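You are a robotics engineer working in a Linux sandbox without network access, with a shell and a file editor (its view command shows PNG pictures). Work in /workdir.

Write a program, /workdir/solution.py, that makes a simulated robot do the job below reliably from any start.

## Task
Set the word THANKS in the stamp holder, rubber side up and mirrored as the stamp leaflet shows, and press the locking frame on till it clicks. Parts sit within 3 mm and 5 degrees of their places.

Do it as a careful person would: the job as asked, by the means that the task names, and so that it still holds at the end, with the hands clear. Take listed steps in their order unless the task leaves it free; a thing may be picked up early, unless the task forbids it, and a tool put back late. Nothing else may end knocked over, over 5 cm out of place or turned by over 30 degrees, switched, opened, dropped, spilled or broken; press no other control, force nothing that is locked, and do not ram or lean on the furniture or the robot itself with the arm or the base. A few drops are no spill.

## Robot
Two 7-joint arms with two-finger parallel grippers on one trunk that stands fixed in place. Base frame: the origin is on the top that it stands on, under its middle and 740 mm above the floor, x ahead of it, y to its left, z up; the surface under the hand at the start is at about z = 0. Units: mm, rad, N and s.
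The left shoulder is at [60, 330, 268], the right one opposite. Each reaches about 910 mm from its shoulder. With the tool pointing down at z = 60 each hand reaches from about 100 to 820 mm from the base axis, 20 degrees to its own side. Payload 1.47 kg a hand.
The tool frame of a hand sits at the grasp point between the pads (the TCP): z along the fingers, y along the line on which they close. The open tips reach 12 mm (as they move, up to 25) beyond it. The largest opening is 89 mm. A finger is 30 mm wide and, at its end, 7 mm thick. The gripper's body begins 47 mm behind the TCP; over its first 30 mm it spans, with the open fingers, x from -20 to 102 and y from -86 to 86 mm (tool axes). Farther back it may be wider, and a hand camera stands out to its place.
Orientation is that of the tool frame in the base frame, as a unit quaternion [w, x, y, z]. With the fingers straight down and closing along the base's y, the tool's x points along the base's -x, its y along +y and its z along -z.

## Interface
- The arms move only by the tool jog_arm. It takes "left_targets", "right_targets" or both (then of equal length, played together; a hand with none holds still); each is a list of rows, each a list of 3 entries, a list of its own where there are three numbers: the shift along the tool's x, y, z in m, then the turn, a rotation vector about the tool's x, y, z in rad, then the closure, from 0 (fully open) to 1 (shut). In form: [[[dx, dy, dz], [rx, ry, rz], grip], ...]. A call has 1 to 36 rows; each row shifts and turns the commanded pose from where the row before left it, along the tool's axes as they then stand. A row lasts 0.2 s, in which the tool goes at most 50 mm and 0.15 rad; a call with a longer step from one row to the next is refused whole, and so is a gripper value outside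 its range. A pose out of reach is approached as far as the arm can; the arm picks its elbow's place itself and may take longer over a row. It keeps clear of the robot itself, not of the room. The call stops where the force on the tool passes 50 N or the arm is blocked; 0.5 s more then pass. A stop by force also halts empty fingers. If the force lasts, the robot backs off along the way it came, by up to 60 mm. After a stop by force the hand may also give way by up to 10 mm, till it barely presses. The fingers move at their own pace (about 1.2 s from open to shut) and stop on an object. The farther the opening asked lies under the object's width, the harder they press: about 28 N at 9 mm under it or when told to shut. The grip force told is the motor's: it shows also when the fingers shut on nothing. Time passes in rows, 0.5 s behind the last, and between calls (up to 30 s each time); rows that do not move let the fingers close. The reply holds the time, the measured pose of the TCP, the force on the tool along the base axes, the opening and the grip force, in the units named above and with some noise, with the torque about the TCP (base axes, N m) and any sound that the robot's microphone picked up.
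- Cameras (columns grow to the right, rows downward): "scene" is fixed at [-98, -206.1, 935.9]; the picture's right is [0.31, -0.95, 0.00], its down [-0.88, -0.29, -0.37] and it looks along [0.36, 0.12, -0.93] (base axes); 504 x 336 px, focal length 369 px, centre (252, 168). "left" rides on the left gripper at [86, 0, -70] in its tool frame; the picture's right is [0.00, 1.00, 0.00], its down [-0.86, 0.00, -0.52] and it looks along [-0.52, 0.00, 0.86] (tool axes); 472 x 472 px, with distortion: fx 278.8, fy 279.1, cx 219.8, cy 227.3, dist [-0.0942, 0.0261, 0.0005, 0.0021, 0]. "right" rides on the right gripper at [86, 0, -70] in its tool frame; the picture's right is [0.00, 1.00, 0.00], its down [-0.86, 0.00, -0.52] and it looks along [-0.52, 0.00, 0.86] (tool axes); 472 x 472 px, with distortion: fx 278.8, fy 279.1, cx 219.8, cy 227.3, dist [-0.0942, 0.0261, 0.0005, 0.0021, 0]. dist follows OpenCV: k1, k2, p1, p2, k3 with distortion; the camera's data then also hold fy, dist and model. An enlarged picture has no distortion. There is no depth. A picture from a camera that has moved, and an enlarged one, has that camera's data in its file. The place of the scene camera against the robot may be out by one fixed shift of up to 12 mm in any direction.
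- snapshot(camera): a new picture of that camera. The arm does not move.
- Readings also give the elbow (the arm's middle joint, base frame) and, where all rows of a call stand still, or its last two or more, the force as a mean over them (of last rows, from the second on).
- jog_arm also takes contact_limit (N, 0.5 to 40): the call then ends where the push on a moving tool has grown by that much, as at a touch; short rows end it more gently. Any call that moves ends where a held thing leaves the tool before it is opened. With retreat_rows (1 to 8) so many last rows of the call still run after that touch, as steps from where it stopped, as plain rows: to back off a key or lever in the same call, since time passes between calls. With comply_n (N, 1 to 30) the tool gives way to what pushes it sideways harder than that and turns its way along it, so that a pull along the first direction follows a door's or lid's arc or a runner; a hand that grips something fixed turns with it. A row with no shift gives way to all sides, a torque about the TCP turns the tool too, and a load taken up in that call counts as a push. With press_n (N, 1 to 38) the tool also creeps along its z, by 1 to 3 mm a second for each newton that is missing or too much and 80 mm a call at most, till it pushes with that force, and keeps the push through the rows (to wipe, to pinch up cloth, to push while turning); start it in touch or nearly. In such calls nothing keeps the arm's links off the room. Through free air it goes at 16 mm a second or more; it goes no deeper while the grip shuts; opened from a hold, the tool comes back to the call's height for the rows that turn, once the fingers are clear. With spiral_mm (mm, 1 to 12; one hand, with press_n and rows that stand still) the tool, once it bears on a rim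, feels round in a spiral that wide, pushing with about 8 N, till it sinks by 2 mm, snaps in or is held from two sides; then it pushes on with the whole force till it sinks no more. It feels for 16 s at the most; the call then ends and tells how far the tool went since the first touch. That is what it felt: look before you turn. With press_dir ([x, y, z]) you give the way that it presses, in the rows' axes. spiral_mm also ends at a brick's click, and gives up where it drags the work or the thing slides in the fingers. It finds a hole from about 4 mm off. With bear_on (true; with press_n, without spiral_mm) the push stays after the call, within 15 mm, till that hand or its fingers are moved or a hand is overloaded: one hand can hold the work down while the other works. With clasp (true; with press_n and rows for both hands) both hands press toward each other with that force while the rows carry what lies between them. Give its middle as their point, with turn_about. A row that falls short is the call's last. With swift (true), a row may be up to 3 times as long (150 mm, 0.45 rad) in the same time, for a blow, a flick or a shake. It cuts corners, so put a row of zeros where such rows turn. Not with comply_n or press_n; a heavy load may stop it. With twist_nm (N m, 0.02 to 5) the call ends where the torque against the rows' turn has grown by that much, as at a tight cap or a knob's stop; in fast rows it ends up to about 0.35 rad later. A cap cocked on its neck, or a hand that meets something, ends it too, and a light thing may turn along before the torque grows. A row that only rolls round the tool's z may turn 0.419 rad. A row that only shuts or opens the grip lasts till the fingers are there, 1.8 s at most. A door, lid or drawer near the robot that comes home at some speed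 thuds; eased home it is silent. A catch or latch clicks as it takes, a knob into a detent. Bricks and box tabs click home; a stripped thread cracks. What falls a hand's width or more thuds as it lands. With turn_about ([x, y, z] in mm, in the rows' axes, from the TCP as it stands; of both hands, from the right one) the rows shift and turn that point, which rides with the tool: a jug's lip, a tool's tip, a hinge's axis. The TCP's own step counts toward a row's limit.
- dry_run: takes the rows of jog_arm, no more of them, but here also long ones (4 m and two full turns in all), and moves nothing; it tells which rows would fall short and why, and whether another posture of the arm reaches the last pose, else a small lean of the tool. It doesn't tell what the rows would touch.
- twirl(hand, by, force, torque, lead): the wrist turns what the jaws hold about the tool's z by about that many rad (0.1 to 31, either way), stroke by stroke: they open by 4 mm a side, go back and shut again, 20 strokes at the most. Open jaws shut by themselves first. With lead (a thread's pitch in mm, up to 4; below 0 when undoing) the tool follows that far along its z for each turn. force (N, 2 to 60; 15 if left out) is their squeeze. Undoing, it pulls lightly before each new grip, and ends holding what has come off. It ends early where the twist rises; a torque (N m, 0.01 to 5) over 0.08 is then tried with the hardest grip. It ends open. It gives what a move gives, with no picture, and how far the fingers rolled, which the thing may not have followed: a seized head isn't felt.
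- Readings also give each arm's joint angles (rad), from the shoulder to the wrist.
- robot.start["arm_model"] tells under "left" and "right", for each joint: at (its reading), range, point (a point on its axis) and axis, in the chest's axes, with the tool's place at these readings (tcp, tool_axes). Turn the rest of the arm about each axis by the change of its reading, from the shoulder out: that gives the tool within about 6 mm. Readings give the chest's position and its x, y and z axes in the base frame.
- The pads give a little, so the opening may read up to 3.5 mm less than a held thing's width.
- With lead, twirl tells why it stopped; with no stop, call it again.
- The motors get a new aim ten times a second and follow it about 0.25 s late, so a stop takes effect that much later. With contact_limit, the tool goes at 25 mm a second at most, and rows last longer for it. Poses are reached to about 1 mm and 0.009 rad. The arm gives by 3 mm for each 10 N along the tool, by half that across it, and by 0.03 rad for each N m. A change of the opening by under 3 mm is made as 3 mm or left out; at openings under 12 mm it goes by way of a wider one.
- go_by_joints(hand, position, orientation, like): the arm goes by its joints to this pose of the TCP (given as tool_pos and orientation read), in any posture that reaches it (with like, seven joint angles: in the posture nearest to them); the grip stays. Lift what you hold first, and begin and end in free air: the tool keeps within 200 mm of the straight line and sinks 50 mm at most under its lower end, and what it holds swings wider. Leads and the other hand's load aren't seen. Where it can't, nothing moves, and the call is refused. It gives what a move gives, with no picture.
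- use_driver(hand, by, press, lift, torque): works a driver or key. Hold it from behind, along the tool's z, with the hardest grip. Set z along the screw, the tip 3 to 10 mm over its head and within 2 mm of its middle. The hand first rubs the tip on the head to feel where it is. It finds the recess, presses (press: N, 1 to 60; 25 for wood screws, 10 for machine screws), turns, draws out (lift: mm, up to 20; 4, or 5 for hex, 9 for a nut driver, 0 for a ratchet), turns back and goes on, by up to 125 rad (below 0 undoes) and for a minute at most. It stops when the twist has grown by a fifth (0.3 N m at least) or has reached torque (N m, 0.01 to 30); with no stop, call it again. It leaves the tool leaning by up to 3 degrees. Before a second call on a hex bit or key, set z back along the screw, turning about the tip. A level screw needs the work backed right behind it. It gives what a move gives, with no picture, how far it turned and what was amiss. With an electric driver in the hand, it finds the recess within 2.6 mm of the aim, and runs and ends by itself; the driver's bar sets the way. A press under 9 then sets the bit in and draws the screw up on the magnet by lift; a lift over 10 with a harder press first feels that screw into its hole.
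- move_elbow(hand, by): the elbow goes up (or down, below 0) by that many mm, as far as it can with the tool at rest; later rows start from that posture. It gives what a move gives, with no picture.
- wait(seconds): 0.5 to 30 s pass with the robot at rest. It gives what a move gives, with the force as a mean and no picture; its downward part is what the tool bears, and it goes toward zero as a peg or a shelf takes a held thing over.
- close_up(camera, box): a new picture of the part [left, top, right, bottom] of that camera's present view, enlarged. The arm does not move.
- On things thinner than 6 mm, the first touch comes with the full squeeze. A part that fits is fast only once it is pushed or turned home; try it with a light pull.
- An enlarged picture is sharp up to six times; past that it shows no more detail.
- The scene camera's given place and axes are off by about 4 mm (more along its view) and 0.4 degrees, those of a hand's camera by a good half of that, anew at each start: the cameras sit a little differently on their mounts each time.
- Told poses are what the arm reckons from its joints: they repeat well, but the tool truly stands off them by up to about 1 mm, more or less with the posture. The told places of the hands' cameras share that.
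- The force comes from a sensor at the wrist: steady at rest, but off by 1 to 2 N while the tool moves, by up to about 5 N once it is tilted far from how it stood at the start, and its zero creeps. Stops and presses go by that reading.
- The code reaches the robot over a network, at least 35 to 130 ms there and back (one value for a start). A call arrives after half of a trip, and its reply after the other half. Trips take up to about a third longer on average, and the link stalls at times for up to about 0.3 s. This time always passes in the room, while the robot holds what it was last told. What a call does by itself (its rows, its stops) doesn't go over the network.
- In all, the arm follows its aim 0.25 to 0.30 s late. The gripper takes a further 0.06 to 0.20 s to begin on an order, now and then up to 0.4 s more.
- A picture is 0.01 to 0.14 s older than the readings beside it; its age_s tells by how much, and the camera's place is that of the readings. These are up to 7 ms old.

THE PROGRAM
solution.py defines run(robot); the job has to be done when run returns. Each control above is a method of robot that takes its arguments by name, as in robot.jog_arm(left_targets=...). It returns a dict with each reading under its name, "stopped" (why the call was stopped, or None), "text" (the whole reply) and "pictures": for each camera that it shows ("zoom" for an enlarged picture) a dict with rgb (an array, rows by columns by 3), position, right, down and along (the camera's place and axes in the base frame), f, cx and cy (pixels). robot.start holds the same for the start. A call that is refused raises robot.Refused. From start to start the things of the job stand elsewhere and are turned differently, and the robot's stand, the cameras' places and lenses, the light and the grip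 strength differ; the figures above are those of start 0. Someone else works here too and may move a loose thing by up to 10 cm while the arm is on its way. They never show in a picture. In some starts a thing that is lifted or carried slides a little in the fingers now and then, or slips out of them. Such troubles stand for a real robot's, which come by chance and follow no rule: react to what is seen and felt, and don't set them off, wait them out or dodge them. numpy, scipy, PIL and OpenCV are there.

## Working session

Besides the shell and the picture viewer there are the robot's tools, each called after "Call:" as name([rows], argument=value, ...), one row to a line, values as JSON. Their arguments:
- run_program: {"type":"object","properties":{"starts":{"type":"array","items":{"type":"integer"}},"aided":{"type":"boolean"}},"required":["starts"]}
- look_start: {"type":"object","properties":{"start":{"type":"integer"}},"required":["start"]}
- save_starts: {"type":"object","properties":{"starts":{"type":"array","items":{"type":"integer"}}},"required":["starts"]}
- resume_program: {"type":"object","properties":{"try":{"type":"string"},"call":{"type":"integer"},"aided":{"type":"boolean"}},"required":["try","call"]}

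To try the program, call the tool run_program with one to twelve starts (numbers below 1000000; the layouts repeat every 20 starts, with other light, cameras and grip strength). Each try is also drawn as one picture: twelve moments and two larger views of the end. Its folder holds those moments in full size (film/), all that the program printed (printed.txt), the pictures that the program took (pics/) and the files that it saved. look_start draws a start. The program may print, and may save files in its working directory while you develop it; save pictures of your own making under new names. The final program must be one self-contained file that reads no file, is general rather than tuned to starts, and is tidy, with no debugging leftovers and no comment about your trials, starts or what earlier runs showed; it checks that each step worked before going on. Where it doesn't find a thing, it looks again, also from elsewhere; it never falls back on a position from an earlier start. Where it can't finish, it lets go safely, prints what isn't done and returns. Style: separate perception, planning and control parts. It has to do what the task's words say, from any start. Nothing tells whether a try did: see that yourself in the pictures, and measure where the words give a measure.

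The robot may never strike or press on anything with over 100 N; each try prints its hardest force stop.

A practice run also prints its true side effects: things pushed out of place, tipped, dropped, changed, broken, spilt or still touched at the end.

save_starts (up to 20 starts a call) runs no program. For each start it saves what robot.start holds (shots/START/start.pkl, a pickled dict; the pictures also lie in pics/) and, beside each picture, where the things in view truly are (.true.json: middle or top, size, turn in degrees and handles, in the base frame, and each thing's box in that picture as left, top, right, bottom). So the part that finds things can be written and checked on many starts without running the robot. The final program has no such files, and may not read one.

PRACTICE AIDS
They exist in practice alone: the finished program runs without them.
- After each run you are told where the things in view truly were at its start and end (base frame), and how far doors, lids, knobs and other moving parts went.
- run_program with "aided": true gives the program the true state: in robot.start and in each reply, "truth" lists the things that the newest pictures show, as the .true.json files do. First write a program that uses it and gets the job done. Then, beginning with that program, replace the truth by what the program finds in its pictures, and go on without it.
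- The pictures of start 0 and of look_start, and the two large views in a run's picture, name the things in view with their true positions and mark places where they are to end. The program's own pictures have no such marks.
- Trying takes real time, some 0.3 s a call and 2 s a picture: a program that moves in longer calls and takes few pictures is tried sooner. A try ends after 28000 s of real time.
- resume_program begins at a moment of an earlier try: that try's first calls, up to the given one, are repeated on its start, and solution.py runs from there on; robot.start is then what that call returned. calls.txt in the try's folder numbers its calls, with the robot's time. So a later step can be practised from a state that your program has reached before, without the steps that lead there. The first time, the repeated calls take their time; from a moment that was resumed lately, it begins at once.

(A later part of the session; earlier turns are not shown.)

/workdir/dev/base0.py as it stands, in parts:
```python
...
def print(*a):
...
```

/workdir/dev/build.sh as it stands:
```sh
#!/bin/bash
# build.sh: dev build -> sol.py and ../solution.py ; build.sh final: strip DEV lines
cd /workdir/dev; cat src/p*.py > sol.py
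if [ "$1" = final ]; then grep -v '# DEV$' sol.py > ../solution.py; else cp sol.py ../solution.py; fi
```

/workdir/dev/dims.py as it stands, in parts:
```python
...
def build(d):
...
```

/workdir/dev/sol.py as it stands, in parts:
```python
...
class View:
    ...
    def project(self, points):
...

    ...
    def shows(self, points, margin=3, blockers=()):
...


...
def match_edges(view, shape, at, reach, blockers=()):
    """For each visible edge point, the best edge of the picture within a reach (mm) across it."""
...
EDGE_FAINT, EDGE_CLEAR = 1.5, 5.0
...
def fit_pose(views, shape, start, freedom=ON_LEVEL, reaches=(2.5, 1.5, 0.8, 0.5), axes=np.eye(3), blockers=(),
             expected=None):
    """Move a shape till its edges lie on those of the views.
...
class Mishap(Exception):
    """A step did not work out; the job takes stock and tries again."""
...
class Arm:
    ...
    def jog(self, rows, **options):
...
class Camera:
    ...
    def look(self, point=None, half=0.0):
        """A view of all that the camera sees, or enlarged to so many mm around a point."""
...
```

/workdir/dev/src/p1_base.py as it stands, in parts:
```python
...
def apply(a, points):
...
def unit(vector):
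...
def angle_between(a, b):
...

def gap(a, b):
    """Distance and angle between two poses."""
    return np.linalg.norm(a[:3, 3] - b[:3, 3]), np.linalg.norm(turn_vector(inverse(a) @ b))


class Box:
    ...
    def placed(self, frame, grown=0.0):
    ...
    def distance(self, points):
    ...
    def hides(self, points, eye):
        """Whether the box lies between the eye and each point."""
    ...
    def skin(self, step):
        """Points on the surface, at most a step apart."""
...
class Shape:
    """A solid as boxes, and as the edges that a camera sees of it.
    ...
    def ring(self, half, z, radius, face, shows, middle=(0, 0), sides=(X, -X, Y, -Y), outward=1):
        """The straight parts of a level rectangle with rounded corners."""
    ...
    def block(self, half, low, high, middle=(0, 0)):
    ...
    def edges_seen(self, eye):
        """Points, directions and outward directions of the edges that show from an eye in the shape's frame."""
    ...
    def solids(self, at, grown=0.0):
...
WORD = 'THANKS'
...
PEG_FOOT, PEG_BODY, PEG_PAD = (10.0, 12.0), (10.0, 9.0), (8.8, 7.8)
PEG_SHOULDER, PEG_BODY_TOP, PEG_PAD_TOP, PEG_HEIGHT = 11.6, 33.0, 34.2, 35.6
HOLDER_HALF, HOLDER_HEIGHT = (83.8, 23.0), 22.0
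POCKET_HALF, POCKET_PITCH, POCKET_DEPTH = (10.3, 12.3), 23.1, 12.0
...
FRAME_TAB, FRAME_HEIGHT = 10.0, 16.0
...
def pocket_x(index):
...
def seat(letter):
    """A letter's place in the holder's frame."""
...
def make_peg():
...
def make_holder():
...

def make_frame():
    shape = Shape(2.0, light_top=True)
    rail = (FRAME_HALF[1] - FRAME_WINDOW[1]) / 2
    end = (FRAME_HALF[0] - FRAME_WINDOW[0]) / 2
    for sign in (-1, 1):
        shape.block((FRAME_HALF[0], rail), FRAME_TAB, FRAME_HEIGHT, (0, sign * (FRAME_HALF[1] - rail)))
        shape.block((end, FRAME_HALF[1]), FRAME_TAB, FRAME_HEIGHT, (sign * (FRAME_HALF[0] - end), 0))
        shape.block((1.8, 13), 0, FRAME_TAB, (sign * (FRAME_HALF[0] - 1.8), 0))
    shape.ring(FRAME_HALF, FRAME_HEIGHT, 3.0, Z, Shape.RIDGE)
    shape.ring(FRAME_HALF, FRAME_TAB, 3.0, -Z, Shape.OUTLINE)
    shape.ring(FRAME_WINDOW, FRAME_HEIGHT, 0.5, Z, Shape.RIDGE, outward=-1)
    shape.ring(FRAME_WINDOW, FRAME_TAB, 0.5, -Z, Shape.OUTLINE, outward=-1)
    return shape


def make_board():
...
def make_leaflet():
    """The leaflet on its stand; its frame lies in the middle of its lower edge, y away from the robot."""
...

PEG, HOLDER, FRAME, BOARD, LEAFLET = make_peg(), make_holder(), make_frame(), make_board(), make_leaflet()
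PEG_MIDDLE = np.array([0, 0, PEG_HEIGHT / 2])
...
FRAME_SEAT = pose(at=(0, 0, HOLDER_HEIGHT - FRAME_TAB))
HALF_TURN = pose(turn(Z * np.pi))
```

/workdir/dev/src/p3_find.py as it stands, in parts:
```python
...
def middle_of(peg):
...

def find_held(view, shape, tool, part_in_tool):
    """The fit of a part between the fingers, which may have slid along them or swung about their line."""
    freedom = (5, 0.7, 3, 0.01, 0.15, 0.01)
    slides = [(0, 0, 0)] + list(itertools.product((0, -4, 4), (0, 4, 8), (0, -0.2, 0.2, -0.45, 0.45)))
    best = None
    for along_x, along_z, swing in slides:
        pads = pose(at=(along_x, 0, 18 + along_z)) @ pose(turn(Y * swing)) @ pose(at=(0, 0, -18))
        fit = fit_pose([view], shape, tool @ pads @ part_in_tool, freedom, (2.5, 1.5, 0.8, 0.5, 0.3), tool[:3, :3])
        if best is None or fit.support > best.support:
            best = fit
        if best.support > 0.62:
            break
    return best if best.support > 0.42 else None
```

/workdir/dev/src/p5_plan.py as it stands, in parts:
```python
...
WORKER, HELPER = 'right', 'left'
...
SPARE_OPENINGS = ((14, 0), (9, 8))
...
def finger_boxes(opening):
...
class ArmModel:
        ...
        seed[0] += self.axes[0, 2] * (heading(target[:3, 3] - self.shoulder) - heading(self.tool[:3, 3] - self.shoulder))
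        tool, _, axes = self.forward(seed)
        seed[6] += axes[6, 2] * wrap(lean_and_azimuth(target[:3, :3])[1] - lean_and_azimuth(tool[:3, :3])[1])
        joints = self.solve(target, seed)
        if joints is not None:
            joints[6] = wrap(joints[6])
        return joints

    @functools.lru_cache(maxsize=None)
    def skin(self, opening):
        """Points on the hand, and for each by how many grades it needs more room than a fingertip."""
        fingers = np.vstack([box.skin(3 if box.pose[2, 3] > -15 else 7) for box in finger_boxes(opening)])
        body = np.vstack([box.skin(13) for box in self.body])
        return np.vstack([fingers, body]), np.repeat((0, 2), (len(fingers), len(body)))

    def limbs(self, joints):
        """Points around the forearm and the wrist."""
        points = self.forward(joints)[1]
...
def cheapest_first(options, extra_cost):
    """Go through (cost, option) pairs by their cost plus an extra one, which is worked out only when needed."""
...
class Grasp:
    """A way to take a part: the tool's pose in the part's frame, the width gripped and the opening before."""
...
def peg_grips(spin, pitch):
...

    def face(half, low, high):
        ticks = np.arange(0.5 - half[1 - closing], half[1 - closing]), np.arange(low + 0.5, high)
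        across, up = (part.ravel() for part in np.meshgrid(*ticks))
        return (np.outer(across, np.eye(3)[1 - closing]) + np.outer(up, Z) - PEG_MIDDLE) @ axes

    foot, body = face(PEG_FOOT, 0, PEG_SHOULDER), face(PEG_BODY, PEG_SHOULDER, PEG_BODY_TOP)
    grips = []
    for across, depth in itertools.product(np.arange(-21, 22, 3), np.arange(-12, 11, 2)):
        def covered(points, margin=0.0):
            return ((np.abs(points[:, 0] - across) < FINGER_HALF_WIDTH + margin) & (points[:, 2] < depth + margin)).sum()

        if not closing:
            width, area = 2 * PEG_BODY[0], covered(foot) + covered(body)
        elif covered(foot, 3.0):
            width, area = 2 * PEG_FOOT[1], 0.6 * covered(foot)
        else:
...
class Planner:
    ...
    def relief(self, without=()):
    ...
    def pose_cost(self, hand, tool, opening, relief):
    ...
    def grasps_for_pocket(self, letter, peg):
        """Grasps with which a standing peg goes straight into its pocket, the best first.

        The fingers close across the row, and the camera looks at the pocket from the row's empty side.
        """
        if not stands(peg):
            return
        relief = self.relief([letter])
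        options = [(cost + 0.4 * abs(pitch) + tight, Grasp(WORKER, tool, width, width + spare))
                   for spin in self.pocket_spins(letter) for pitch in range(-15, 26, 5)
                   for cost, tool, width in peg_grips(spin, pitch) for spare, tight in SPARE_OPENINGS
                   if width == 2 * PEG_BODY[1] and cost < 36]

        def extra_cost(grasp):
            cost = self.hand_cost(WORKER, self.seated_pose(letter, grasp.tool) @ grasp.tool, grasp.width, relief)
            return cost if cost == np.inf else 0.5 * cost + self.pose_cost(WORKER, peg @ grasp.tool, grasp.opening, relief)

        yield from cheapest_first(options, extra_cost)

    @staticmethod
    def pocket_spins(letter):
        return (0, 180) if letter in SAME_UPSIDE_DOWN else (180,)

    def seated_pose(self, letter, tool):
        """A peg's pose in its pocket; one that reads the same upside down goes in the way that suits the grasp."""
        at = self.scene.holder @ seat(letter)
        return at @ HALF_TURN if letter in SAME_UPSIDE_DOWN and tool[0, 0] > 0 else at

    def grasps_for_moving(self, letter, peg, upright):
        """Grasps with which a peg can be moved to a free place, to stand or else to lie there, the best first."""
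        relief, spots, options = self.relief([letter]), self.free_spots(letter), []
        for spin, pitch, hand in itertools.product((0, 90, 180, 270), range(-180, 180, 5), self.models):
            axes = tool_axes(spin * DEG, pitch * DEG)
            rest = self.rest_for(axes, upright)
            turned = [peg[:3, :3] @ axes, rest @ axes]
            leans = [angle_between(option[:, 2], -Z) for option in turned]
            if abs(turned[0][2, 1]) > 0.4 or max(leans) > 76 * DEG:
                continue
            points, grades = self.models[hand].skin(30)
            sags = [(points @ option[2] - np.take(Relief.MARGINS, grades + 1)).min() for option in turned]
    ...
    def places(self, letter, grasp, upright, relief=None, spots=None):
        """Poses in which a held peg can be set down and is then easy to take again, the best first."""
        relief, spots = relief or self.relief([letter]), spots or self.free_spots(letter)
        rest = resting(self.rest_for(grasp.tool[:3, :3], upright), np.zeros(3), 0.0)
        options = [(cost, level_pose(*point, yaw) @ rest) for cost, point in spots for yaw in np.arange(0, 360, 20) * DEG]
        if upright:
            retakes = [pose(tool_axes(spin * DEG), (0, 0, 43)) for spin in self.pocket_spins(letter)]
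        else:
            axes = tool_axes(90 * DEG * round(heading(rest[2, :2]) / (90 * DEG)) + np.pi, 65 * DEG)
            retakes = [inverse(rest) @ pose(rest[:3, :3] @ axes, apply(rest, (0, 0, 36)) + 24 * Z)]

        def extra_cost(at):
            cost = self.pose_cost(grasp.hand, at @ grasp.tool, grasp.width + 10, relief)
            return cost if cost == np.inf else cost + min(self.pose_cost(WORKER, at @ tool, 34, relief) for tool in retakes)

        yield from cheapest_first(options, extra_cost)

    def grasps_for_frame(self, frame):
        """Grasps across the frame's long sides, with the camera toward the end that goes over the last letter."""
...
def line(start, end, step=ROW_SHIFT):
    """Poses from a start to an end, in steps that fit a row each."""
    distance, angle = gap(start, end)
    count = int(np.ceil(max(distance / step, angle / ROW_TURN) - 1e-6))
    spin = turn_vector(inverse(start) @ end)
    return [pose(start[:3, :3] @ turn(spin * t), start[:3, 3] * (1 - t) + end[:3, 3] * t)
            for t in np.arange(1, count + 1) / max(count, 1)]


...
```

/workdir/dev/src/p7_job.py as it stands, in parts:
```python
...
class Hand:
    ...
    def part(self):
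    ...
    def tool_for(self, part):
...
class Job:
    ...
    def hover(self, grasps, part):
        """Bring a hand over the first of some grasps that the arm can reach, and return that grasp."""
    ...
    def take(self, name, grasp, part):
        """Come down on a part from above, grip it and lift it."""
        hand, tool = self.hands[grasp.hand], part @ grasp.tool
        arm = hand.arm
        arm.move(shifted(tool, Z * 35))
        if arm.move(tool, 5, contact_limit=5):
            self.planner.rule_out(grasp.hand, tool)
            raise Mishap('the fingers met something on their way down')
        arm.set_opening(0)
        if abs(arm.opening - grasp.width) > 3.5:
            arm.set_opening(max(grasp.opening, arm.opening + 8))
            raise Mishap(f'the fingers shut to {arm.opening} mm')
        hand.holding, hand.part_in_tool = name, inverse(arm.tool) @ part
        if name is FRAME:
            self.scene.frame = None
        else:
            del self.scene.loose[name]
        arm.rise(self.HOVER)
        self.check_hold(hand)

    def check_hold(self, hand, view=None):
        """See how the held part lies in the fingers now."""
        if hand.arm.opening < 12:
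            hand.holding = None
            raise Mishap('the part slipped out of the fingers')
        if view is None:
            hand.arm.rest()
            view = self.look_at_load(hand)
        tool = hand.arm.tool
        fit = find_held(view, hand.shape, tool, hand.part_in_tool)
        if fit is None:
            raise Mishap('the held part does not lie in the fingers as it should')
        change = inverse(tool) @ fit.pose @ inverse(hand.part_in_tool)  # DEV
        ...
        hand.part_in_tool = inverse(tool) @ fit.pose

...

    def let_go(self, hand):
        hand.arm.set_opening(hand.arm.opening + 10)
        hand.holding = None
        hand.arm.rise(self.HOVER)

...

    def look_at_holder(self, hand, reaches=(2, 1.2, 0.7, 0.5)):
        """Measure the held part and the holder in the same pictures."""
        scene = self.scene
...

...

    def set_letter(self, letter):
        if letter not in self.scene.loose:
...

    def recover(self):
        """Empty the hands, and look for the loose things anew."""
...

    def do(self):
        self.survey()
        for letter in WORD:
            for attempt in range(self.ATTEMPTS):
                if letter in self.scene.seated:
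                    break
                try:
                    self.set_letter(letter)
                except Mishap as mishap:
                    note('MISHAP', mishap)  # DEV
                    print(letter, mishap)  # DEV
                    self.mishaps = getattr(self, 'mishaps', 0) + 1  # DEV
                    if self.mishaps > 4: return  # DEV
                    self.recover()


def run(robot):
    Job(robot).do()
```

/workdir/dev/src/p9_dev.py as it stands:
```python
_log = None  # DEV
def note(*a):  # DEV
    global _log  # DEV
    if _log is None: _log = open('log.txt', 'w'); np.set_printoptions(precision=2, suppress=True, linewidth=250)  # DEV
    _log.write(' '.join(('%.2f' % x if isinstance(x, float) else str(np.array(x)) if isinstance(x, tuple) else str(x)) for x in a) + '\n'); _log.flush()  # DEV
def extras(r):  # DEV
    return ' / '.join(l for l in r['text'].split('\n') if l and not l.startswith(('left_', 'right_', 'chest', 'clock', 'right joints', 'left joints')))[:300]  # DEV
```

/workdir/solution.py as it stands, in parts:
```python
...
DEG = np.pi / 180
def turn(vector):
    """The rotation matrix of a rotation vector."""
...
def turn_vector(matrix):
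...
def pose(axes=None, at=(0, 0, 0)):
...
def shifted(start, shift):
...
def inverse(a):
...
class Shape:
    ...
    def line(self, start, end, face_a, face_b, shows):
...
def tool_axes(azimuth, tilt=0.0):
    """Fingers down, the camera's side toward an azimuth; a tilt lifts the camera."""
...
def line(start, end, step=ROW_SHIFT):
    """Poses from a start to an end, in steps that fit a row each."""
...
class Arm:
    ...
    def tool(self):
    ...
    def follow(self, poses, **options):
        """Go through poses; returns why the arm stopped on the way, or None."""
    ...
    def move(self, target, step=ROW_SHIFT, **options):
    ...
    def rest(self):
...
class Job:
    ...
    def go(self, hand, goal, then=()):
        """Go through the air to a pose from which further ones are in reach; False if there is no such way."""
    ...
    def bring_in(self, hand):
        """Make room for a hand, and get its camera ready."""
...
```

View /workdir/dev/a.png

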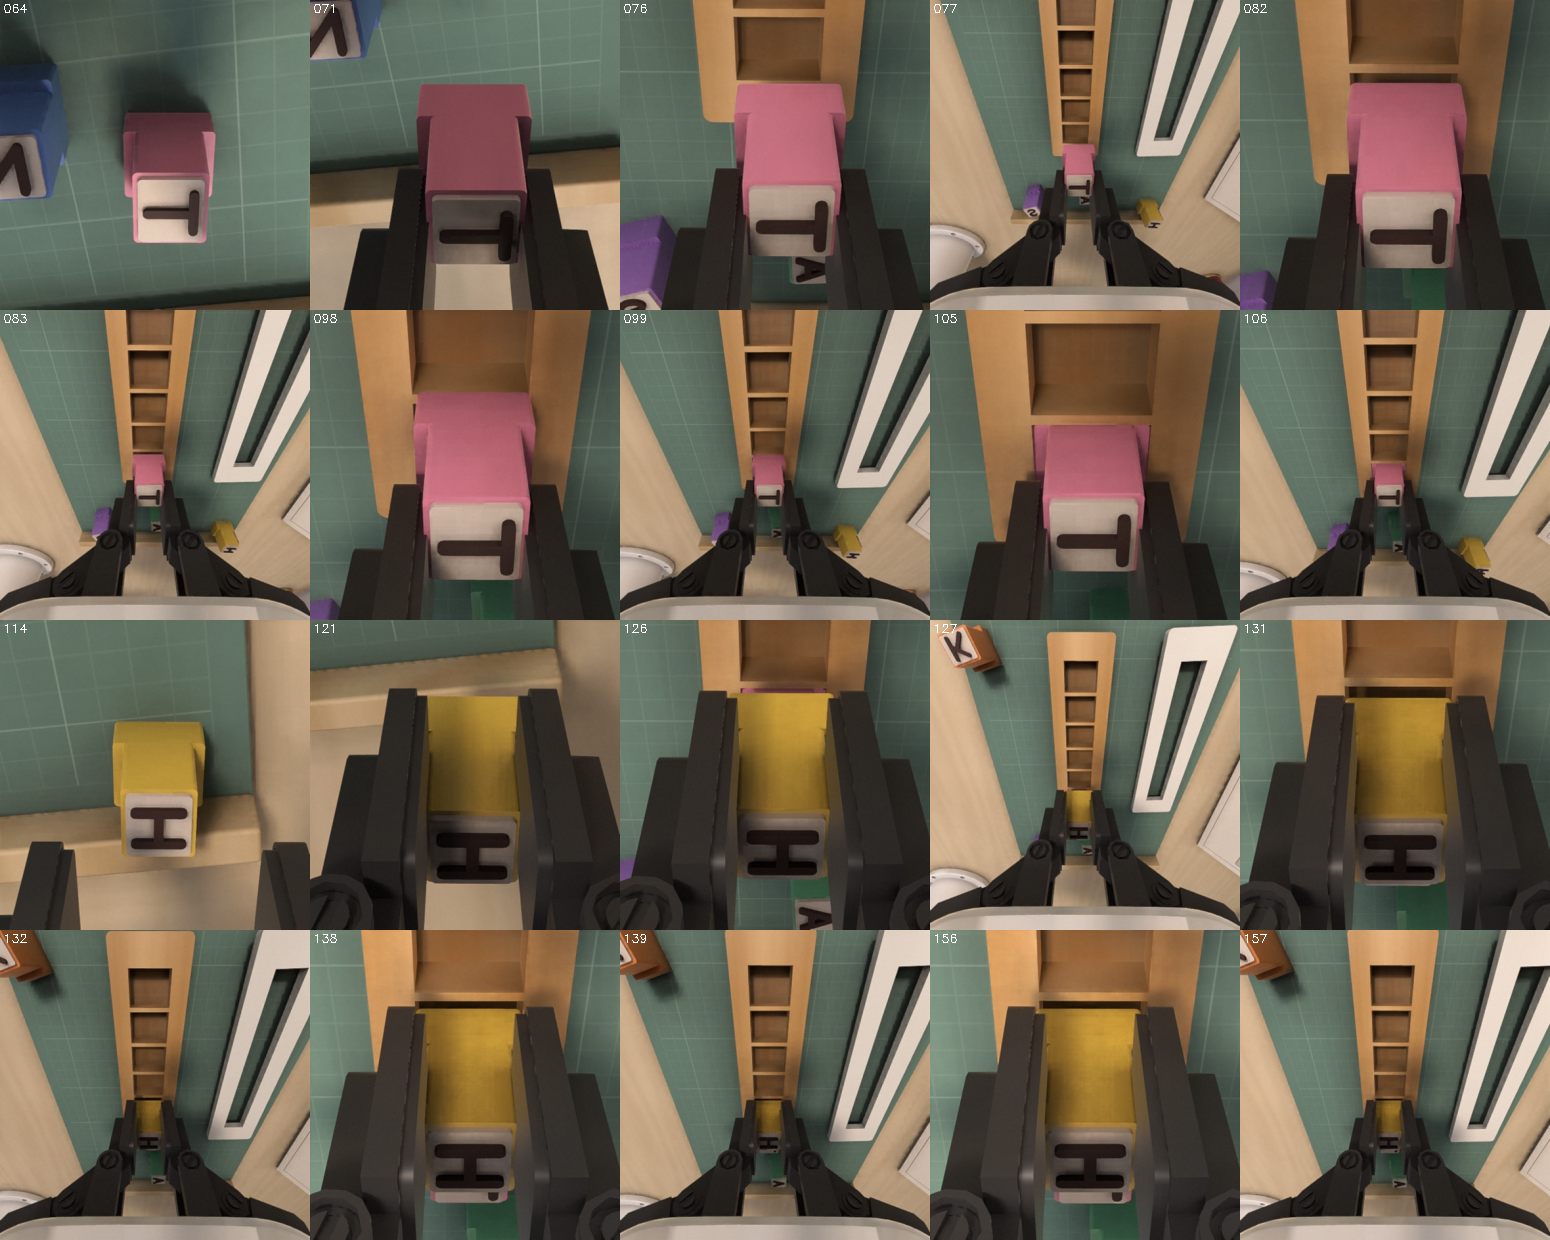

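```bash
cd /workdir/dev
cat > exp.sh <<'E'
#!/bin/bash
cd /workdir/dev; ./build.sh; cat $1 >> ../solution.py
E
chmod +x exp.sh; cat > e1.py <<'E'
def run(robot):
    job=Job(robot); h=job.worker; arm=h.arm; job.bring_in(h); rng=np.random.default_rng(1)
    global note
    log=note; note=lambda *a:None
    for P in ((309,-50,160),(209,60,160)):
      for name,off,rot,n in (('vert',(0,0,6),(0,0,0),2),('diag',(-4,4,8),(0,0,0.02),3),('diag6',(-4,4,8),(0.02,0.02,0.03),3),('big',(-8,8,16),(0.0,0.0,0.04),4)):
        for k in range(2):
            T=pose(tool_axes(np.pi/2),np.add(P,rng.uniform(-10,10,3))); job.go(h,T); arm.rest(); o=[]
            for it in range(4):
                A=pose(turn(rot)@T[:3,:3],T[:3,3]+off); q0=arm.joints
                arm.follow([A,A]+line(A,T,np.linalg.norm(off)/n+.01)); 
                o.append('%s %s'%((arm.tool[:3,3]-T[:3,3]).round(1),np.round(turn_vector(arm.tool@inverse(T))/DEG,1)))
            t0=arm.tool; arm.rest(); d0=arm.tool[:3,3]-t0[:3,3]; t0=arm.tool
            arm.move(shifted(t0,-3*Z),1.5,contact_limit=4); d=arm.tool[:3,3]-t0[:3,3]
            log(name,' | '.join(o),'rest',d0,'plunge',d)
E
./exp.sh e1.py
```

```text
(no output)
```

Call:
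run_program(starts=[19], aided=true)

```text
start 19: the program ran to its end; ended at 183 s after 146 calls; force stops 0; side effects: none; picture: runs/011_start19/film.png
truly, at the start (base frame, mm): pink letter peg middle [262.0, 147.0, 28.0], turned 83.0 degrees; yellow letter peg middle [416.0, -192.0, 28.0], turned -97.0 degrees; green letter peg middle [322.0, -139.0, 28.0], turned -87.0 degrees; blue letter peg middle [299.0, 131.0, 28.0], turned -3.0 degrees; orange letter peg middle [232.0, 75.0, 28.0], turned -164.0 degrees; purple letter peg middle [256.0, -164.0, 28.0], turned -161.0 degrees; locking frame middle [395.0, 0.0, 18.0], turned -88.0 degrees; stamp holder middle [309.0, 0.0, 21.0], turned -90.0 degrees; stamp project board middle [327.0, 0.0, 14.0], turned -90.0 degrees; stamp leaflet middle [584.0, 31.0, 133.0], turned -85.0 degrees
truly, at the end (base frame, mm): pink letter peg middle [262.0, 147.0, 28.0], turned 83.0 degrees; yellow letter peg middle [416.0, -192.0, 28.0], turned -97.0 degrees; green letter peg middle [322.0, -139.0, 28.0], turned -87.0 degrees; blue letter peg middle [299.0, 131.0, 28.0], turned -3.0 degrees; orange letter peg middle [232.0, 75.0, 28.0], turned -164.0 degrees; purple letter peg middle [256.0, -164.0, 28.0], turned -161.0 degrees; locking frame middle [395.0, 0.0, 18.0], turned -88.0 degrees; stamp holder middle [309.0, 0.0, 21.0], turned -90.0 degrees; stamp project board middle [327.0, 0.0, 14.0], turned -90.0 degrees; stamp leaflet middle [584.0, 31.0, 133.0], turned -85.0 degrees
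```

```bash
cd /workdir/runs; tail -n 16 $(ls -d 01* | tail -1)/log.txt | sed 's/  */ /g; s/\[ /[/g; s/ \]/]/g; s/-0\.\([] ]\)/0\1/g; s/0\.\([] ]\)/0\1/g'
```

```text
vert [-0.2 0.3 0.1] [0.2 0.3 0] | [0.6 0.2 -0.1] [0.2 -0.1 0] | [-0.3 0.3 -0.1] [-0.2 -0.3 0] | [-0.2 0 -0.2] [-0.1 0.4 0] rest [0 0.1 0.3] plunge [0.2 0 -2.6]
vert [0.6 0 0.2] [0.2 -0.1 0] | [0.1 0.2 -0.6] [0.1 0.4 0] | [0 -0.1 -0.1] [-0.2 -0.3 0] | [-0.6 -0.2 0.3] [0.2 0 0] rest [0 0 0.2] plunge [0.3 0.3 -3.7]
diag [0.4 -0.1 -0.2] [-0.2 0.1 0.2] | [-0.6 0.2 -0.5] [0.3 -0.2 -0.1] | [0.7 -0.4 0.6] [0 0.3 0.1] | [-0.1 0.4 -0.1] [0 -0.2 -0.1] rest [-0.2 0.2 0.1] plunge [0 -0.1 -3.4]
diag [-0.9 -0.1 0.3] [-0.1 -0.1 0] | [0.2 0.5 0] [-0.1 -0.1 0.2] | [0.2 -0.6 -0.2] [0.3 0.2 0.1] | [-0.5 -0.2 0] [-0.1 0.2 -0.3] rest [0 0.3 0.4] plunge [0 0 -3.8]
diag6 [0.2 0.4 -0.2] [-0.3 -0.3 0.2] | [-0.9 -0.6 -0.4] [0.6 0.1 0.2] | [0.9 0.1 1.] [-0.3 0 0.2] | [-0.6 -0.5 -0.4] [0.2 -0.2 -0.4] rest [0 0.2 0.2] plunge [0 0 -3.9]
diag6 [0.9 0 0.7] [-0.2 0 0.3] | [-0.3 0.1 -0.1] [-0.2 0 -0.2] | [0.1 -0.4 0] [0.2 -0.2 -0.2] | [0.2 0.2 -0.4] [0 0.2 -0.1] rest [-0.1 0 0.1] plunge [-0.1 -0.2 -2.5]
big [-0.1 0 0.3] [0.1 -0.4 0.2] | [-0.2 0.7 -0.1] [-0.2 0.2 -0.1] | [0.2 0.1 -0.4] [0.2 -0.1 0] | [-0.3 -0.2 0.4] [0 0.2 0.3] rest [0 0.3 0.4] plunge [0.1 -0.2 -3.5]
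big [-0.3 -0.4 -0.2] [0.2 0 -0.2] | [0 0 0.2] [-0.2 -0.1 0.3] | [0 0.2 0.1] [-0.2 -0.1 0.2] | [0.4 -0.1 -0.1] [0.2 0 -0.4] rest [-0.4 0.3 0.3] plunge [0 -0.1 -2.9]
vert [-0.1 0.3 -0.3] [0.2 0 0] | [-0.1 -0.5 0.1] [-0.4 -0.2 0] | [-0.3 0 0] [0 0 0] | [0.4 0.1 0.3] [0 0 0] rest [0 0 0.2] plunge [0.1 0 -3.3]
vert [0.1 -0.2 0.3] [0.2 0 0] | [0.1 -0.1 -0.1] [-0.3 0.2 0] | [0 0.3 -0.1] [-0.3 0.2 0] | [-0.2 -0.6 0.1] [0.2 -0.1 0] rest [0.2 0.4 -0.1] plunge [0.1 0.2 -2.8]
diag [0.6 0.4 -0.1] [-0.2 0.1 0.3] | [-0.4 -0.6 -0.5] [-0.2 0.1 0] | [0.7 0.3 0] [0.4 -0.2 -0.2] | [0.2 -0.2 0.7] [-0.3 0.2 0.2] rest [-0.2 0.1 0.1] plunge [0 -0.3 -3.6]
diag [0.1 -0.5 -0.7] [-0.2 0.1 0.4] | [0.5 0.8 0.6] [0.2 0.2 -0.1] | [0 -0.3 0.4] [-0.3 0 -0.2] | [-0.4 -0.3 -0.7] [0.3 -0.3 0.2] rest [-0.3 0.1 0.3] plunge [0.2 0.1 -2.7]
diag6 [-0.1 0.5 0.3] [-0.2 0 0.4] | [0 -0.2 -0.5] [-0.1 0.1 -0.2] | [0.9 0.3 0] [-0.1 0.1 -0.2] | [-0.6 0.4 0.3] [0 -0.3 0.3] rest [-0.2 -0.1 -0.1] plunge [0.2 -0.2 -2.9]
diag6 [0.5 0 0.6] [0 0.2 0.2] | [0 -0.4 -0.9] [-0.2 0 -0.3] | [-0.3 0.1 0.1] [0 -0.2 0.3] | [0.4 0.2 0.5] [0.1 0.1 0] rest [-0.5 -0.3 0.1] plunge [0.1 0.2 -3.5]
big [0.4 0.3 0.4] [-0.2 0 -0.2] | [0.3 -0.5 -0.5] [0.1 -0.2 0.1] | [-0.4 0.5 0.6] [0.2 0 0.2] | [-0.3 -1. -0.7] [-0.1 0.4 -0.3] rest [-0.2 0.2 0.3] plunge [0.1 0.2 -2.4]
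big [0.4 -0.4 0.3] [-0.2 -0.3 0.3] | [-0.6 0.2 -0.9] [0 0.2 -0.2] | [-0.4 0.3 0.3] [0 0 0.1] | [0.5 -0.6 -0.1] [-0.1 0.1 0.1] rest [-0.3 0.2 0.2] plunge [-0.2 -0.1 -3.]
```

```bash
cd /workdir/dev; cat > e1.py <<'E'
def run(robot):
    job=Job(robot); h=job.worker; arm=h.arm; job.bring_in(h); rng=np.random.default_rng(1)
    global note
    log=note; note=lambda *a:None
    T=pose(tool_axes(np.pi/2),(309,-50,180))
    def rel(*ds,**k):
        arm.jog([[(np.round(T[:3,:3].T@d,1)/1000).tolist(),[0,0,0],0] for d in np.array(ds,float)],**k)
    def show(name,steps,**k):
        job.go(h,T); arm.rest(); p0=arm.tool[:3,3]; c=np.zeros(3); o=[]
        for ds in steps:
            rel(*ds,**k); a=arm.tool[:3,3]; arm.rest(); c+=np.sum(ds,0); e=arm.tool[:3,3]-p0-c; o.append('%d,%d,%d'%tuple(np.round(10*e))+('*' if np.abs(arm.tool[:3,3]-a).max()>.25 else ''))
        log(name,' '.join(o))
    show('zero',[[(0,0,0)]]*8)
    show('updown3',[[(0,0,3),(0,0,-3)]]*10)
    show('updown3 slow',[[(0,0,3),(0,0,-3)]]*10,contact_limit=5)
    show('down1',[[(0,0,-1)]]*12)
    show('down1 slow',[[(0,0,-1)]]*12,contact_limit=5)
    show('down3 slow',[[(0,0,-1)]*3]*10,contact_limit=5)
    show('x.3',[[(.3,0,0)]]*10)
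    show('y.3',[[(0,.3,0)]]*10)
    show('x.3 down2',[[(.3,0,-2)]]*10)
    show('y.3 down2',[[(0,.3,-2)]]*10)
    show('hold',[[(0,0,3),(0,0,-3)]+[(0,0,0)]*10]*8)
    job.go(h,T); o=[]; p0=arm.tool[:3,3]
    for i in range(10): arm.rest(); o.append('%d,%d,%d'%tuple(np.round(10*(arm.tool[:3,3]-p0))))
    log('rest',' '.join(o))
E
./exp.sh e1.py
```

```text
(no output)
```

Call:
run_program(starts=[19], aided=true)

```text
start 19: the program ran to its end; ended at 278 s after 267 calls; force stops 0; side effects: none; picture: runs/012_start19/film.png
truly, at the start (base frame, mm): pink letter peg middle [262.0, 147.0, 28.0], turned 83.0 degrees; yellow letter peg middle [416.0, -192.0, 28.0], turned -97.0 degrees; green letter peg middle [322.0, -139.0, 28.0], turned -87.0 degrees; blue letter peg middle [299.0, 131.0, 28.0], turned -3.0 degrees; orange letter peg middle [232.0, 75.0, 28.0], turned -164.0 degrees; purple letter peg middle [256.0, -164.0, 28.0], turned -161.0 degrees; locking frame middle [395.0, 0.0, 18.0], turned -88.0 degrees; stamp holder middle [309.0, 0.0, 21.0], turned -90.0 degrees; stamp project board middle [327.0, 0.0, 14.0], turned -90.0 degrees; stamp leaflet middle [584.0, 31.0, 133.0], turned -85.0 degrees
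truly, at the end (base frame, mm): pink letter peg middle [262.0, 147.0, 28.0], turned 83.0 degrees; yellow letter peg middle [416.0, -192.0, 28.0], turned -97.0 degrees; green letter peg middle [322.0, -139.0, 28.0], turned -87.0 degrees; blue letter peg middle [299.0, 131.0, 28.0], turned -3.0 degrees; orange letter peg middle [232.0, 75.0, 28.0], turned -164.0 degrees; purple letter peg middle [256.0, -164.0, 28.0], turned -161.0 degrees; locking frame middle [395.0, 0.0, 18.0], turned -88.0 degrees; stamp holder middle [309.0, 0.0, 21.0], turned -90.0 degrees; stamp project board middle [327.0, 0.0, 14.0], turned -90.0 degrees; stamp leaflet middle [584.0, 31.0, 133.0], turned -85.0 degrees
```

```bash
cd /workdir/runs; tail -n 12 $(ls -d 01* | tail -1)/log.txt
```

```text
zero 0,0,-1 0,0,-1 0,0,-1 0,0,-1 0,0,-1 0,0,-1 0,0,-1 0,0,-1
updown3 8,3,-2 9,4,1 8,4,-2 8,4,-1 7,3,5* 7,3,4 5,2,-2 6,3,1* 7,3,0 7,3,-1
updown3 slow 1,1,5* 5,5,-1 5,5,5 1,2,2 1,2,3 4,4,-1 5,4,6 5,3,2 5,4,4 5,4,3
down1 -1,2,0 0,0,-2 -1,0,-5 0,1,-5 0,0,-7 2,-1,-5 0,-1,-8 -2,-3,-8 0,-2,-12 -1,-1,-8 0,-2,-7 -1,-2,-8
down1 slow -2,-1,0 0,-1,-2 -1,-1,-1* 2,-3,-3 -1,-2,-4 -1,-2,-4 1,-2,-5 -1,-2,-4 1,-4,-6 1,-4,3 3,1,3 4,0,4
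down3 slow 0,3,4 2,3,5 3,6,-1 0,3,2 2,7,6 -4,3,3 -1,4,3 0,6,-3* 0,4,4 2,9,-1
x.3 -3,0,1 8,-7,1 5,-7,1 2,-7,1 -1,-7,1 3,-4,-2 0,-4,-2 -3,-4,-2 -6,-4,-2 4,-9,1
y.3 0,-3,0 0,-6,0 -4,0,-2 -4,-3,-2 -4,-6,-2 -4,5,-2 -4,2,-2 -4,-1,-2 -4,-4,-2 0,3,-3
x.3 down2 -4,0,2* 1,-6,-2 -2,-7,-2* 1,-3,3 -3,-2,2 3,3,2 1,0,2 -5,1,-2 2,-8,3* 0,-7,2
y.3 down2 -1,-1,-1* 1,-6,-4* 1,-8,-2 -2,-1,-4 -2,-5,5 0,-3,1 2,-6,3 -4,-1,2 -1,-2,-1 2,-4,0
hold 1,1,4 2,2,-2 0,1,-2 0,1,0 1,1,-1 1,2,0 1,2,-3 1,2,-1
rest -3,1,2 -3,1,2 -3,1,2 -3,1,2 -3,1,2 -3,1,2 -3,1,2 -3,1,2 -3,1,2 -3,1,2
```

```bash
cd /workdir/dev
python3 - <<'E'
p='src/p1_base.py'; s=open(p).read()
s=s.replace('''def make_frame():''','''def make_row():
    """The heads of the pegs when all are seated, in the holder's frame."""
    shape, floor = Shape(1.5), HOLDER_HEIGHT - POCKET_DEPTH
    for index in range(len(WORD)):
        middle = (pocket_x(index), 0)
        shape.block(PEG_BODY, HOLDER_HEIGHT, floor + PEG_BODY_TOP, middle)
        shape.block(PEG_PAD, floor + PEG_BODY_TOP, floor + PEG_PAD_TOP, middle)
        shape.ring(PEG_BODY, floor + PEG_BODY_TOP, 1.2, Z, Shape.RIDGE, middle)
        shape.ring(PEG_PAD, floor + PEG_BODY_TOP, 1.0, Z, Shape.GROOVE, middle)
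        shape.ring(PEG_PAD, floor + PEG_PAD_TOP, 1.0, Z, Shape.OUTLINE, middle)
    return shape


def make_frame():''')
s=s.replace("PEG, HOLDER, FRAME, BOARD, LEAFLET = make_peg(), make_holder(), make_frame(), make_board(), make_leaflet()","PEG, HOLDER, ROW, FRAME = make_peg(), make_holder(), make_row(), make_frame()\nBOARD, LEAFLET = make_board(), make_leaflet()")
s=s.replace('''def gap(a, b):''','''def blend(a, b, share):
    return pose(a[:3, :3] @ turn(share * turn_vector(inverse(a) @ b)), a[:3, 3] + share * (b[:3, 3] - a[:3, 3]))


def gap(a, b):''')
open(p,'w').write(s)

p='src/p3_find.py'; s=open(p).read()
s=s[:s.index("def find_held(")]+'''def find_held(views, shape, tool, part_in_tool, blockers=()):
    """The fit of a part between the fingers, which may have slid along them or swung about their line."""
    def slid(along_x, along_z, swing):
        return tool @ pose(turn(Y * swing), (along_x, 0, 20 + along_z)) @ pose(at=(0, 0, -20)) @ part_in_tool

    def promise(at):
        matches = match_edges(views[0], shape, at, 0.8, blockers)
        return np.minimum(matches.strength, 2 * EDGE_CLEAR).sum() / (len(matches.points) + 20)

    def fitted(at, reaches):
        return fit_pose(views, shape, at, (3, 0.7, 3, 0.01, 0.1, 0.01), reaches, tool[:3, :3], blockers)

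    best = fitted(slid(0, 0, 0), (0.8, 0.5, 0.3))
    if best.support < 0.88:
        slides = itertools.product(np.arange(-6, 7, 1.5), np.arange(-3, 10, 1.5), (0, -0.1, 0.1, -0.25, 0.25, -0.45, 0.45))
        for at in sorted((slid(*slide) for slide in slides), key=promise, reverse=True)[:12]:
            fit = fitted(at, (1.2, 0.8, 0.5, 0.3, 0.3))
            if fit.support > best.support + 0.03:
                best = fit
    return best if best.support > 0.45 else None
'''
open(p,'w').write(s)

p='src/p5_plan.py'; s=open(p).read()
s=s.replace("itertools.product(np.arange(-21, 22, 3), np.arange(-12, 11, 2))","itertools.product(np.arange(-22.5, 23, 3), np.arange(-11, 11, 2))")
a=s.index("        relief = self.relief([letter])\n        options = [(cost + 0.4 * abs(pitch)"); b=s.index("    @staticmethod\n    def pocket_spins")
s=s[:a]+'''        relief = self.relief([letter])
        options = [(cost + 0.4 * abs(pitch) + tight, Grasp(WORKER, tool, width, width + spare))
                   for spin in self.pocket_spins(letter) for pitch in range(-15, 26, 5)
                   for cost, tool, width in peg_grips(spin, pitch) for spare, tight in SPARE_OPENINGS
                   if width == 2 * PEG_BODY[1] and cost < 30]

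        def extra_cost(grasp):
            seen = self.foot_seen(grasp.tool)
            if seen < 0.55 or self.room_in_row(letter, grasp.tool) < 2.2:
                return np.inf
            return 25 * (1 - seen) + self.pose_cost(WORKER, peg @ grasp.tool, grasp.opening, relief)

        yield from cheapest_first(options, extra_cost)

    def foot_seen(self, tool):
        """How much of a held peg's foot the camera sees past the fingers; it is what the peg is aimed by."""
        side = np.sign(tool[0, 0]) * PEG_FOOT[0]
        edge = apply(inverse(tool), np.linspace((side, PEG_FOOT[1], 0), (side, PEG_FOOT[1], PEG_SHOULDER), 12))
        edge[:, 1] = np.abs(edge[:, 1])
        eye = self.models[WORKER].mount[:3, 3] * (1, 0, 1)
        return 1 - np.any([box.hides(edge, eye) for box in finger_boxes(2 * PEG_BODY[1])], axis=0).mean()

    def room_in_row(self, letter, tool):
        """The least gap from the fingers to the holder and the seated pegs, with the held peg in its pocket."""
        at = self.seated_pose(letter, tool) @ tool
        points, grades = self.models[WORKER].skin(round(2 * PEG_BODY[1]))
        points = apply(at, points[grades == 0])
        others = [self.scene.holder @ seat(other) for other in self.scene.seated]
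        boxes = HOLDER.solids(self.scene.holder) + [PEG.solids(other)[1].placed(np.eye(4)) for other in others]
        return min(box.distance(points).min() for box in boxes)

'''+s[b:]
s=s.replace("[PEG.solids(other)[1].placed(np.eye(4)) for other in others]","[PEG.solids(other)[1] for other in others]")
s=s.replace('''    spin = turn_vector(inverse(start) @ end)
    return [pose(start[:3, :3] @ turn(spin * t), start[:3, 3] * (1 - t) + end[:3, 3] * t)
            for t in np.arange(1, count + 1) / max(count, 1)]''','''    return [blend(start, end, (index + 1) / count) for index in range(count)]''')
s=s.replace("retakes = [pose(tool_axes(spin * DEG), (0, 0, 43))","retakes = [pose(tool_axes(spin * DEG), (4.5 * np.cos(spin * DEG), 0, 48))")
open(p,'w').write(s)

p='src/p7_job.py'; s=open(p).read()
s=s.replace("hand.holding, hand.part_in_tool = name, inverse(arm.tool) @ part\n","hand.holding, hand.part_in_tool = name, squared(inverse(arm.tool) @ part)\n")
a=s.index("    def check_hold("); b=s.index("    def let_go(")
s=s[:a]+'''    def check_hold(self, hand):
        """See how the held part lies in the fingers now; returns the views taken of it."""
        hand.arm.rest()
        if hand.arm.opening < 12:
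            hand.holding = None
            raise Mishap('the part slipped out of the fingers')
        if hand.holding is FRAME:
            toward_camera = np.sign(hand.part_in_tool[0, 0])
            views = [hand.camera.look(apply(hand.part, (toward_camera * x, 0, FRAME_HEIGHT)), 42) for x in (55, -20)]
        else:
            views = [hand.camera.look(middle_of(hand.part), 30)]
        tool = hand.arm.tool
        fit = find_held(views, hand.shape, tool, hand.part_in_tool, self.scene.blockers([BOARD]))
        for view in views: snap(view, [(hand.shape, fit.pose if fit else hand.part)], self.scene.blockers([BOARD]))  # DEV
        if fit is None:
            raise Mishap('the held part does not lie in the fingers as it should')
        change = inverse(tool) @ fit.pose @ inverse(hand.part_in_tool)  # DEV
        note('held', apply(inverse(tool), fit.pose[:3, 3]) - hand.part_in_tool[:3, 3], turn_vector(change) / DEG, round(fit.support, 2), fit.spread[:3])  # DEV
        hand.part_in_tool = inverse(tool) @ fit.pose
        return views

'''+s[b:]
a=s.index("    def look_at_holder("); b=s.index("    def set_letter(")
s=s[:a]+'''    def look_at_holder(self, hand, reaches=(1.5, 0.8, 0.5)):
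        """Measure the held part and the holder in the same pictures."""
        scene = self.scene
        views = self.check_hold(hand)
        blockers = hand.shape.solids(hand.part, 0.7)
        if hand.holding is FRAME:
            shape = ROW
        else:
            shape, blockers = HOLDER, blockers + scene.blockers([HOLDER, BOARD])
            views.append(hand.camera.look(apply(scene.holder, (0, 0, HOLDER_HEIGHT)), 100))
        fit = fit_pose(views, shape, scene.holder, (20, 20, 1, 0.003, 0.003, 0.5), reaches, blockers=blockers)
        for view in views[:1 + (shape is ROW)]: snap(view, [(shape, fit.pose)], blockers)  # DEV
        note('holder', fit.pose[:3, 3], turn_vector(fit.pose) / DEG, round(fit.support, 2), fit.spread)  # DEV
        if fit.support < 0.45:
            raise Mishap('the holder is no longer where it was')
        scene.holder = fit.pose

    def line_up(self, hand, goal):
        """Bring the held part to a pose as finely as the joints allow: they move in small jumps, so go on till it fits."""
        arm = hand.arm
        corners = hand.shape.boxes[0].corners() * (1, 1, 0)
        for tries in range(14):
            miss = apply(inverse(goal) @ hand.part, corners) - corners
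            lateral = np.abs(miss[:, :2]).max()
            if lateral < 0.17 + 0.015 * tries and np.abs(miss[:, 2]).max() < 0.9:
                break
            target = blend(arm.tool, hand.tool_for(goal), 0.65 if lateral < 1 else 1.0)
            lift = max(1.5, target[2, 3] - arm.tool[2, 3])
            top = shifted(target, Z * (arm.tool[2, 3] + lift - target[2, 3]))
            stopped = arm.follow([shifted(arm.tool, Z * lift)] + line(shifted(arm.tool, Z * lift), top) + [target])
            if stopped:
                raise Mishap(f'the part was stopped while it was lined up: {stopped}')
            arm.rest()
        note('lined up', tries, miss.mean(0), lateral)  # DEV

    def insert(self, hand):
        letter, arm, scene = hand.holding, hand.arm, self.scene

        def seated():
            return self.planner.seated_pose(letter, inverse(hand.part_in_tool))

        def over_rim(height):
            return shifted(seated(), Z * (POCKET_DEPTH + height))

        if not self.go(hand, hand.tool_for(over_rim(32)), then=[hand.tool_for(seated())]):
            raise Mishap('the pocket is out of reach')
        self.look_at_holder(hand, (5, 3, 2, 1.2, 0.7, 0.5))
        note('room', self.planner.room_in_row(letter, inverse(hand.part_in_tool)), self.planner.foot_seen(inverse(hand.part_in_tool)))  # DEV
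        arm.move(hand.tool_for(over_rim(28)))
        arm.move(hand.tool_for(over_rim(3)), 5, contact_limit=4)
        self.look_at_holder(hand)
        for attempt in range(8):
            self.line_up(hand, over_rim(1.6))
            arm.move(shifted(arm.tool, -Z * (POCKET_DEPTH + 4)), 2, contact_limit=3.5)
            off = apply(inverse(seated()), hand.part[:3, 3])
            note('PLUNGE', letter, attempt, off)  # DEV
            if off[2] < 2:
                self.let_go(hand)
                scene.seated.add(letter)
                return
            self.look_at_holder(hand)
            note('ONRIM', apply(inverse(seated()), hand.part[:3, 3]), turn_vector(inverse(seated()) @ hand.part) / DEG)  # DEV
        raise Mishap(f'the {letter} did not go into its pocket')

    def fit_frame(self):
        scene, hand = self.scene, self.worker
        arm = hand.arm
        grasp = self.hover(self.planner.grasps_for_frame(scene.frame), scene.frame)
        fit = fit_pose([hand.camera.look(scene.frame[:3, 3], 110)], FRAME, scene.frame, reaches=(4, 2.5, 1.5, 0.8))
        note('frame', fit.pose[:3, 3], fit.support)  # DEV
        self.take(FRAME, grasp, fit.pose)

        def seated():
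            at = scene.holder @ FRAME_SEAT
            return at if hand.part_in_tool[0, 0] < 0 else at @ HALF_TURN

        def over_pegs(height):
            return shifted(seated(), Z * (PEG_BODY_TOP - POCKET_DEPTH + height))

        self.go(hand, hand.tool_for(over_pegs(20)))
        arm.move(hand.tool_for(over_pegs(6)), 4, contact_limit=4)
        self.look_at_holder(hand, (2.5, 1.5, 0.8, 0.5))
        for attempt in range(8):
            self.line_up(hand, over_pegs(4))
            arm.move(shifted(arm.tool, -Z * 28), 2, contact_limit=4)
            off = apply(inverse(seated()), hand.part[:3, 3])
            note('PLUNGE frame', attempt, off)  # DEV
            self.look_at_holder(hand)
            note('ONRIM', apply(inverse(seated()), hand.part[:3, 3]), turn_vector(inverse(seated()) @ hand.part) / DEG)  # DEV
            if off[2] < 15:
                break
        for force in (8, 12, 16, 20):
            arm.move(shifted(arm.tool, -Z * 10), 1, contact_limit=force)
            note('PRESS', force, apply(inverse(seated()), hand.part[:3, 3]))  # DEV
        self.check_hold(hand)
        self.let_go(hand)
        hand.camera.look()

'''+s[b:]
a=s.index("    def do(self):"); b=s.index("def run(")
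s=s[:a]+'''    def do(self):
        mishaps, unsure = 0, True
        while not self.locked and mishaps < 5:
            try:
                if unsure:
                    self.recover()
                    unsure = False
                letter = next((letter for letter in WORD if letter not in self.scene.seated), None)
                if letter:
                    self.set_letter(letter)
                else:
                    self.fit_frame()
                    return
            except Mishap as mishap:
                note('MISHAP', mishap)  # DEV
                print(mishap)  # DEV
                mishaps, unsure = mishaps + 1, True


'''+s[b:]
open(p,'w').write(s)
p='src/p5_plan.py'; s=open(p).read()
s=s.replace('''@functools.lru_cache(maxsize=None)
def peg_grips''','''def squared(part_in_tool):
    """A part's pose in the tool once the fingers have shut on it and pushed it square and to their middle."""
    axes = part_in_tool[:3, :3]
    across = axes[:, np.abs(axes[1]).argmax()]
    across = across * np.sign(across[1])
    pads = pose(at=(0, 0, 20))
    result = pads @ pose(turn(unit(np.cross(across, Y)) * angle_between(across, Y))) @ inverse(pads) @ part_in_tool
    return shifted(result, -Y * result[1, 3])


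@functools.lru_cache(maxsize=None)
def peg_grips''')
open(p,'w').write(s)
E
cat >> src/p9_dev.py <<'E'
_snaps = 0  # DEV
def snap(view, things, blockers=()):  # DEV
    global _snaps  # DEV
    im = np.clip(view.rgb, 0, 255).astype('u1')[:, :, ::-1].copy()  # DEV
    for shape, at in things:  # DEV
        w = apply(at, shape.edges_seen(apply(inverse(at), view.eye))[0]); w = w[view.shows(w, blockers=blockers)]  # DEV
        for q in view.project(w): cv2.circle(im, (int(q[0] * 16), int(q[1] * 16)), 14, (255, 255, 0), -1, cv2.LINE_AA, 4)  # DEV
    cv2.imwrite('snap%03d.jpg' % _snaps, im); note('  snap', _snaps); _snaps += 1  # DEV
E
cat > lg.sh <<'E'
#!/bin/bash
# lg.sh RUNDIR [grep pattern]: compact log
grep -E "${2:-^[^ ]}" $1/log.txt | sed 's/  */ /g; s/\[ /[/g; s/ \]/]/g; s/\.\([] ]\)/\1/g; s/stopped in row \([0-9]*\) ([a-z]* hand): the force on the tool changed by as much as was asked.*/TOUCH\1/' | cut -c1-${3:-200}
E
chmod +x lg.sh; ./build.sh; timeout 200 python3 t_plan.py 0 0 19
```

```text
start 0
   T IN r az72 tilt-15 tip[ 1  0 19] w18/32 0.9s
   H UP r az58 tilt-10 tip[ 0 21 12] w20/34 -> [250. 144.  10.] r az-30 tilt-10 | IN r az60 tilt0 tip[ 4  0 25] w18/32 6.6s
   A IN r az-173 tilt5 tip[-7  0 27] w18/32 0.9s
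   N IN r az-9 tilt-10 tip[ 5  0 22] w18/32 1.0s
   K IN r az175 tilt0 tip[-4  0 25] w18/32 0.3s
   S IN r az60 tilt0 tip[-4  0 25] w18/32 0.5s
start 19
   T IN r az-97 tilt-5 tip[17  0 16] w18/32 0.7s
   S IN r az19 tilt-5 tip[-5  0 24] w18/32 2.0s
```

Call:
run_program(starts=[6], aided=true)

```text
start 6: the program ran to its end; ended at 66 s after 60 calls; force stops 0; side effects: ws peg t is still touched; picture: runs/013_start6/film.png
truly, at the start (base frame, mm): pink letter peg middle [221.0, -118.0, 28.0], turned -93.0 degrees; yellow letter peg middle [370.0, -144.0, 28.0], turned 161.0 degrees; green letter peg middle [292.0, -156.0, 28.0], turned 135.0 degrees; blue letter peg middle [233.0, -12.0, 28.0], turned 19.0 degrees; orange letter peg middle [251.0, 191.0, 28.0], turned -32.0 degrees; purple letter peg middle [244.0, 58.0, 28.0], turned 138.0 degrees; locking frame middle [395.0, 0.0, 18.0], turned -88.0 degrees; stamp leaflet middle [590.0, 9.0, 133.0], turned -88.0 degrees; stamp holder middle [309.0, 0.0, 21.0], turned -90.0 degrees; stamp project board middle [327.0, 0.0, 14.0], turned -90.0 degrees
truly, at the end (base frame, mm): pink letter peg middle [223.0, -118.0, 96.0], turned -93.0 degrees; yellow letter peg middle [370.0, -144.0, 28.0], turned 161.0 degrees; green letter peg middle [292.0, -156.0, 28.0], turned 135.0 degrees; blue letter peg middle [233.0, -12.0, 28.0], turned 19.0 degrees; orange letter peg middle [251.0, 191.0, 28.0], turned -32.0 degrees; purple letter peg middle [244.0, 58.0, 28.0], turned 138.0 degrees; locking frame middle [395.0, 0.0, 18.0], turned -88.0 degrees; stamp holder middle [309.0, 0.0, 21.0], turned -90.0 degrees; stamp project board middle [327.0, 0.0, 14.0], turned -90.0 degrees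; stamp leaflet middle [590.0, 9.0, 133.0], turned -88.0 degrees
the pocket is out of reach
no free place is in reach
no free place is in reach
no free place is in reach
no free place is in reach
```

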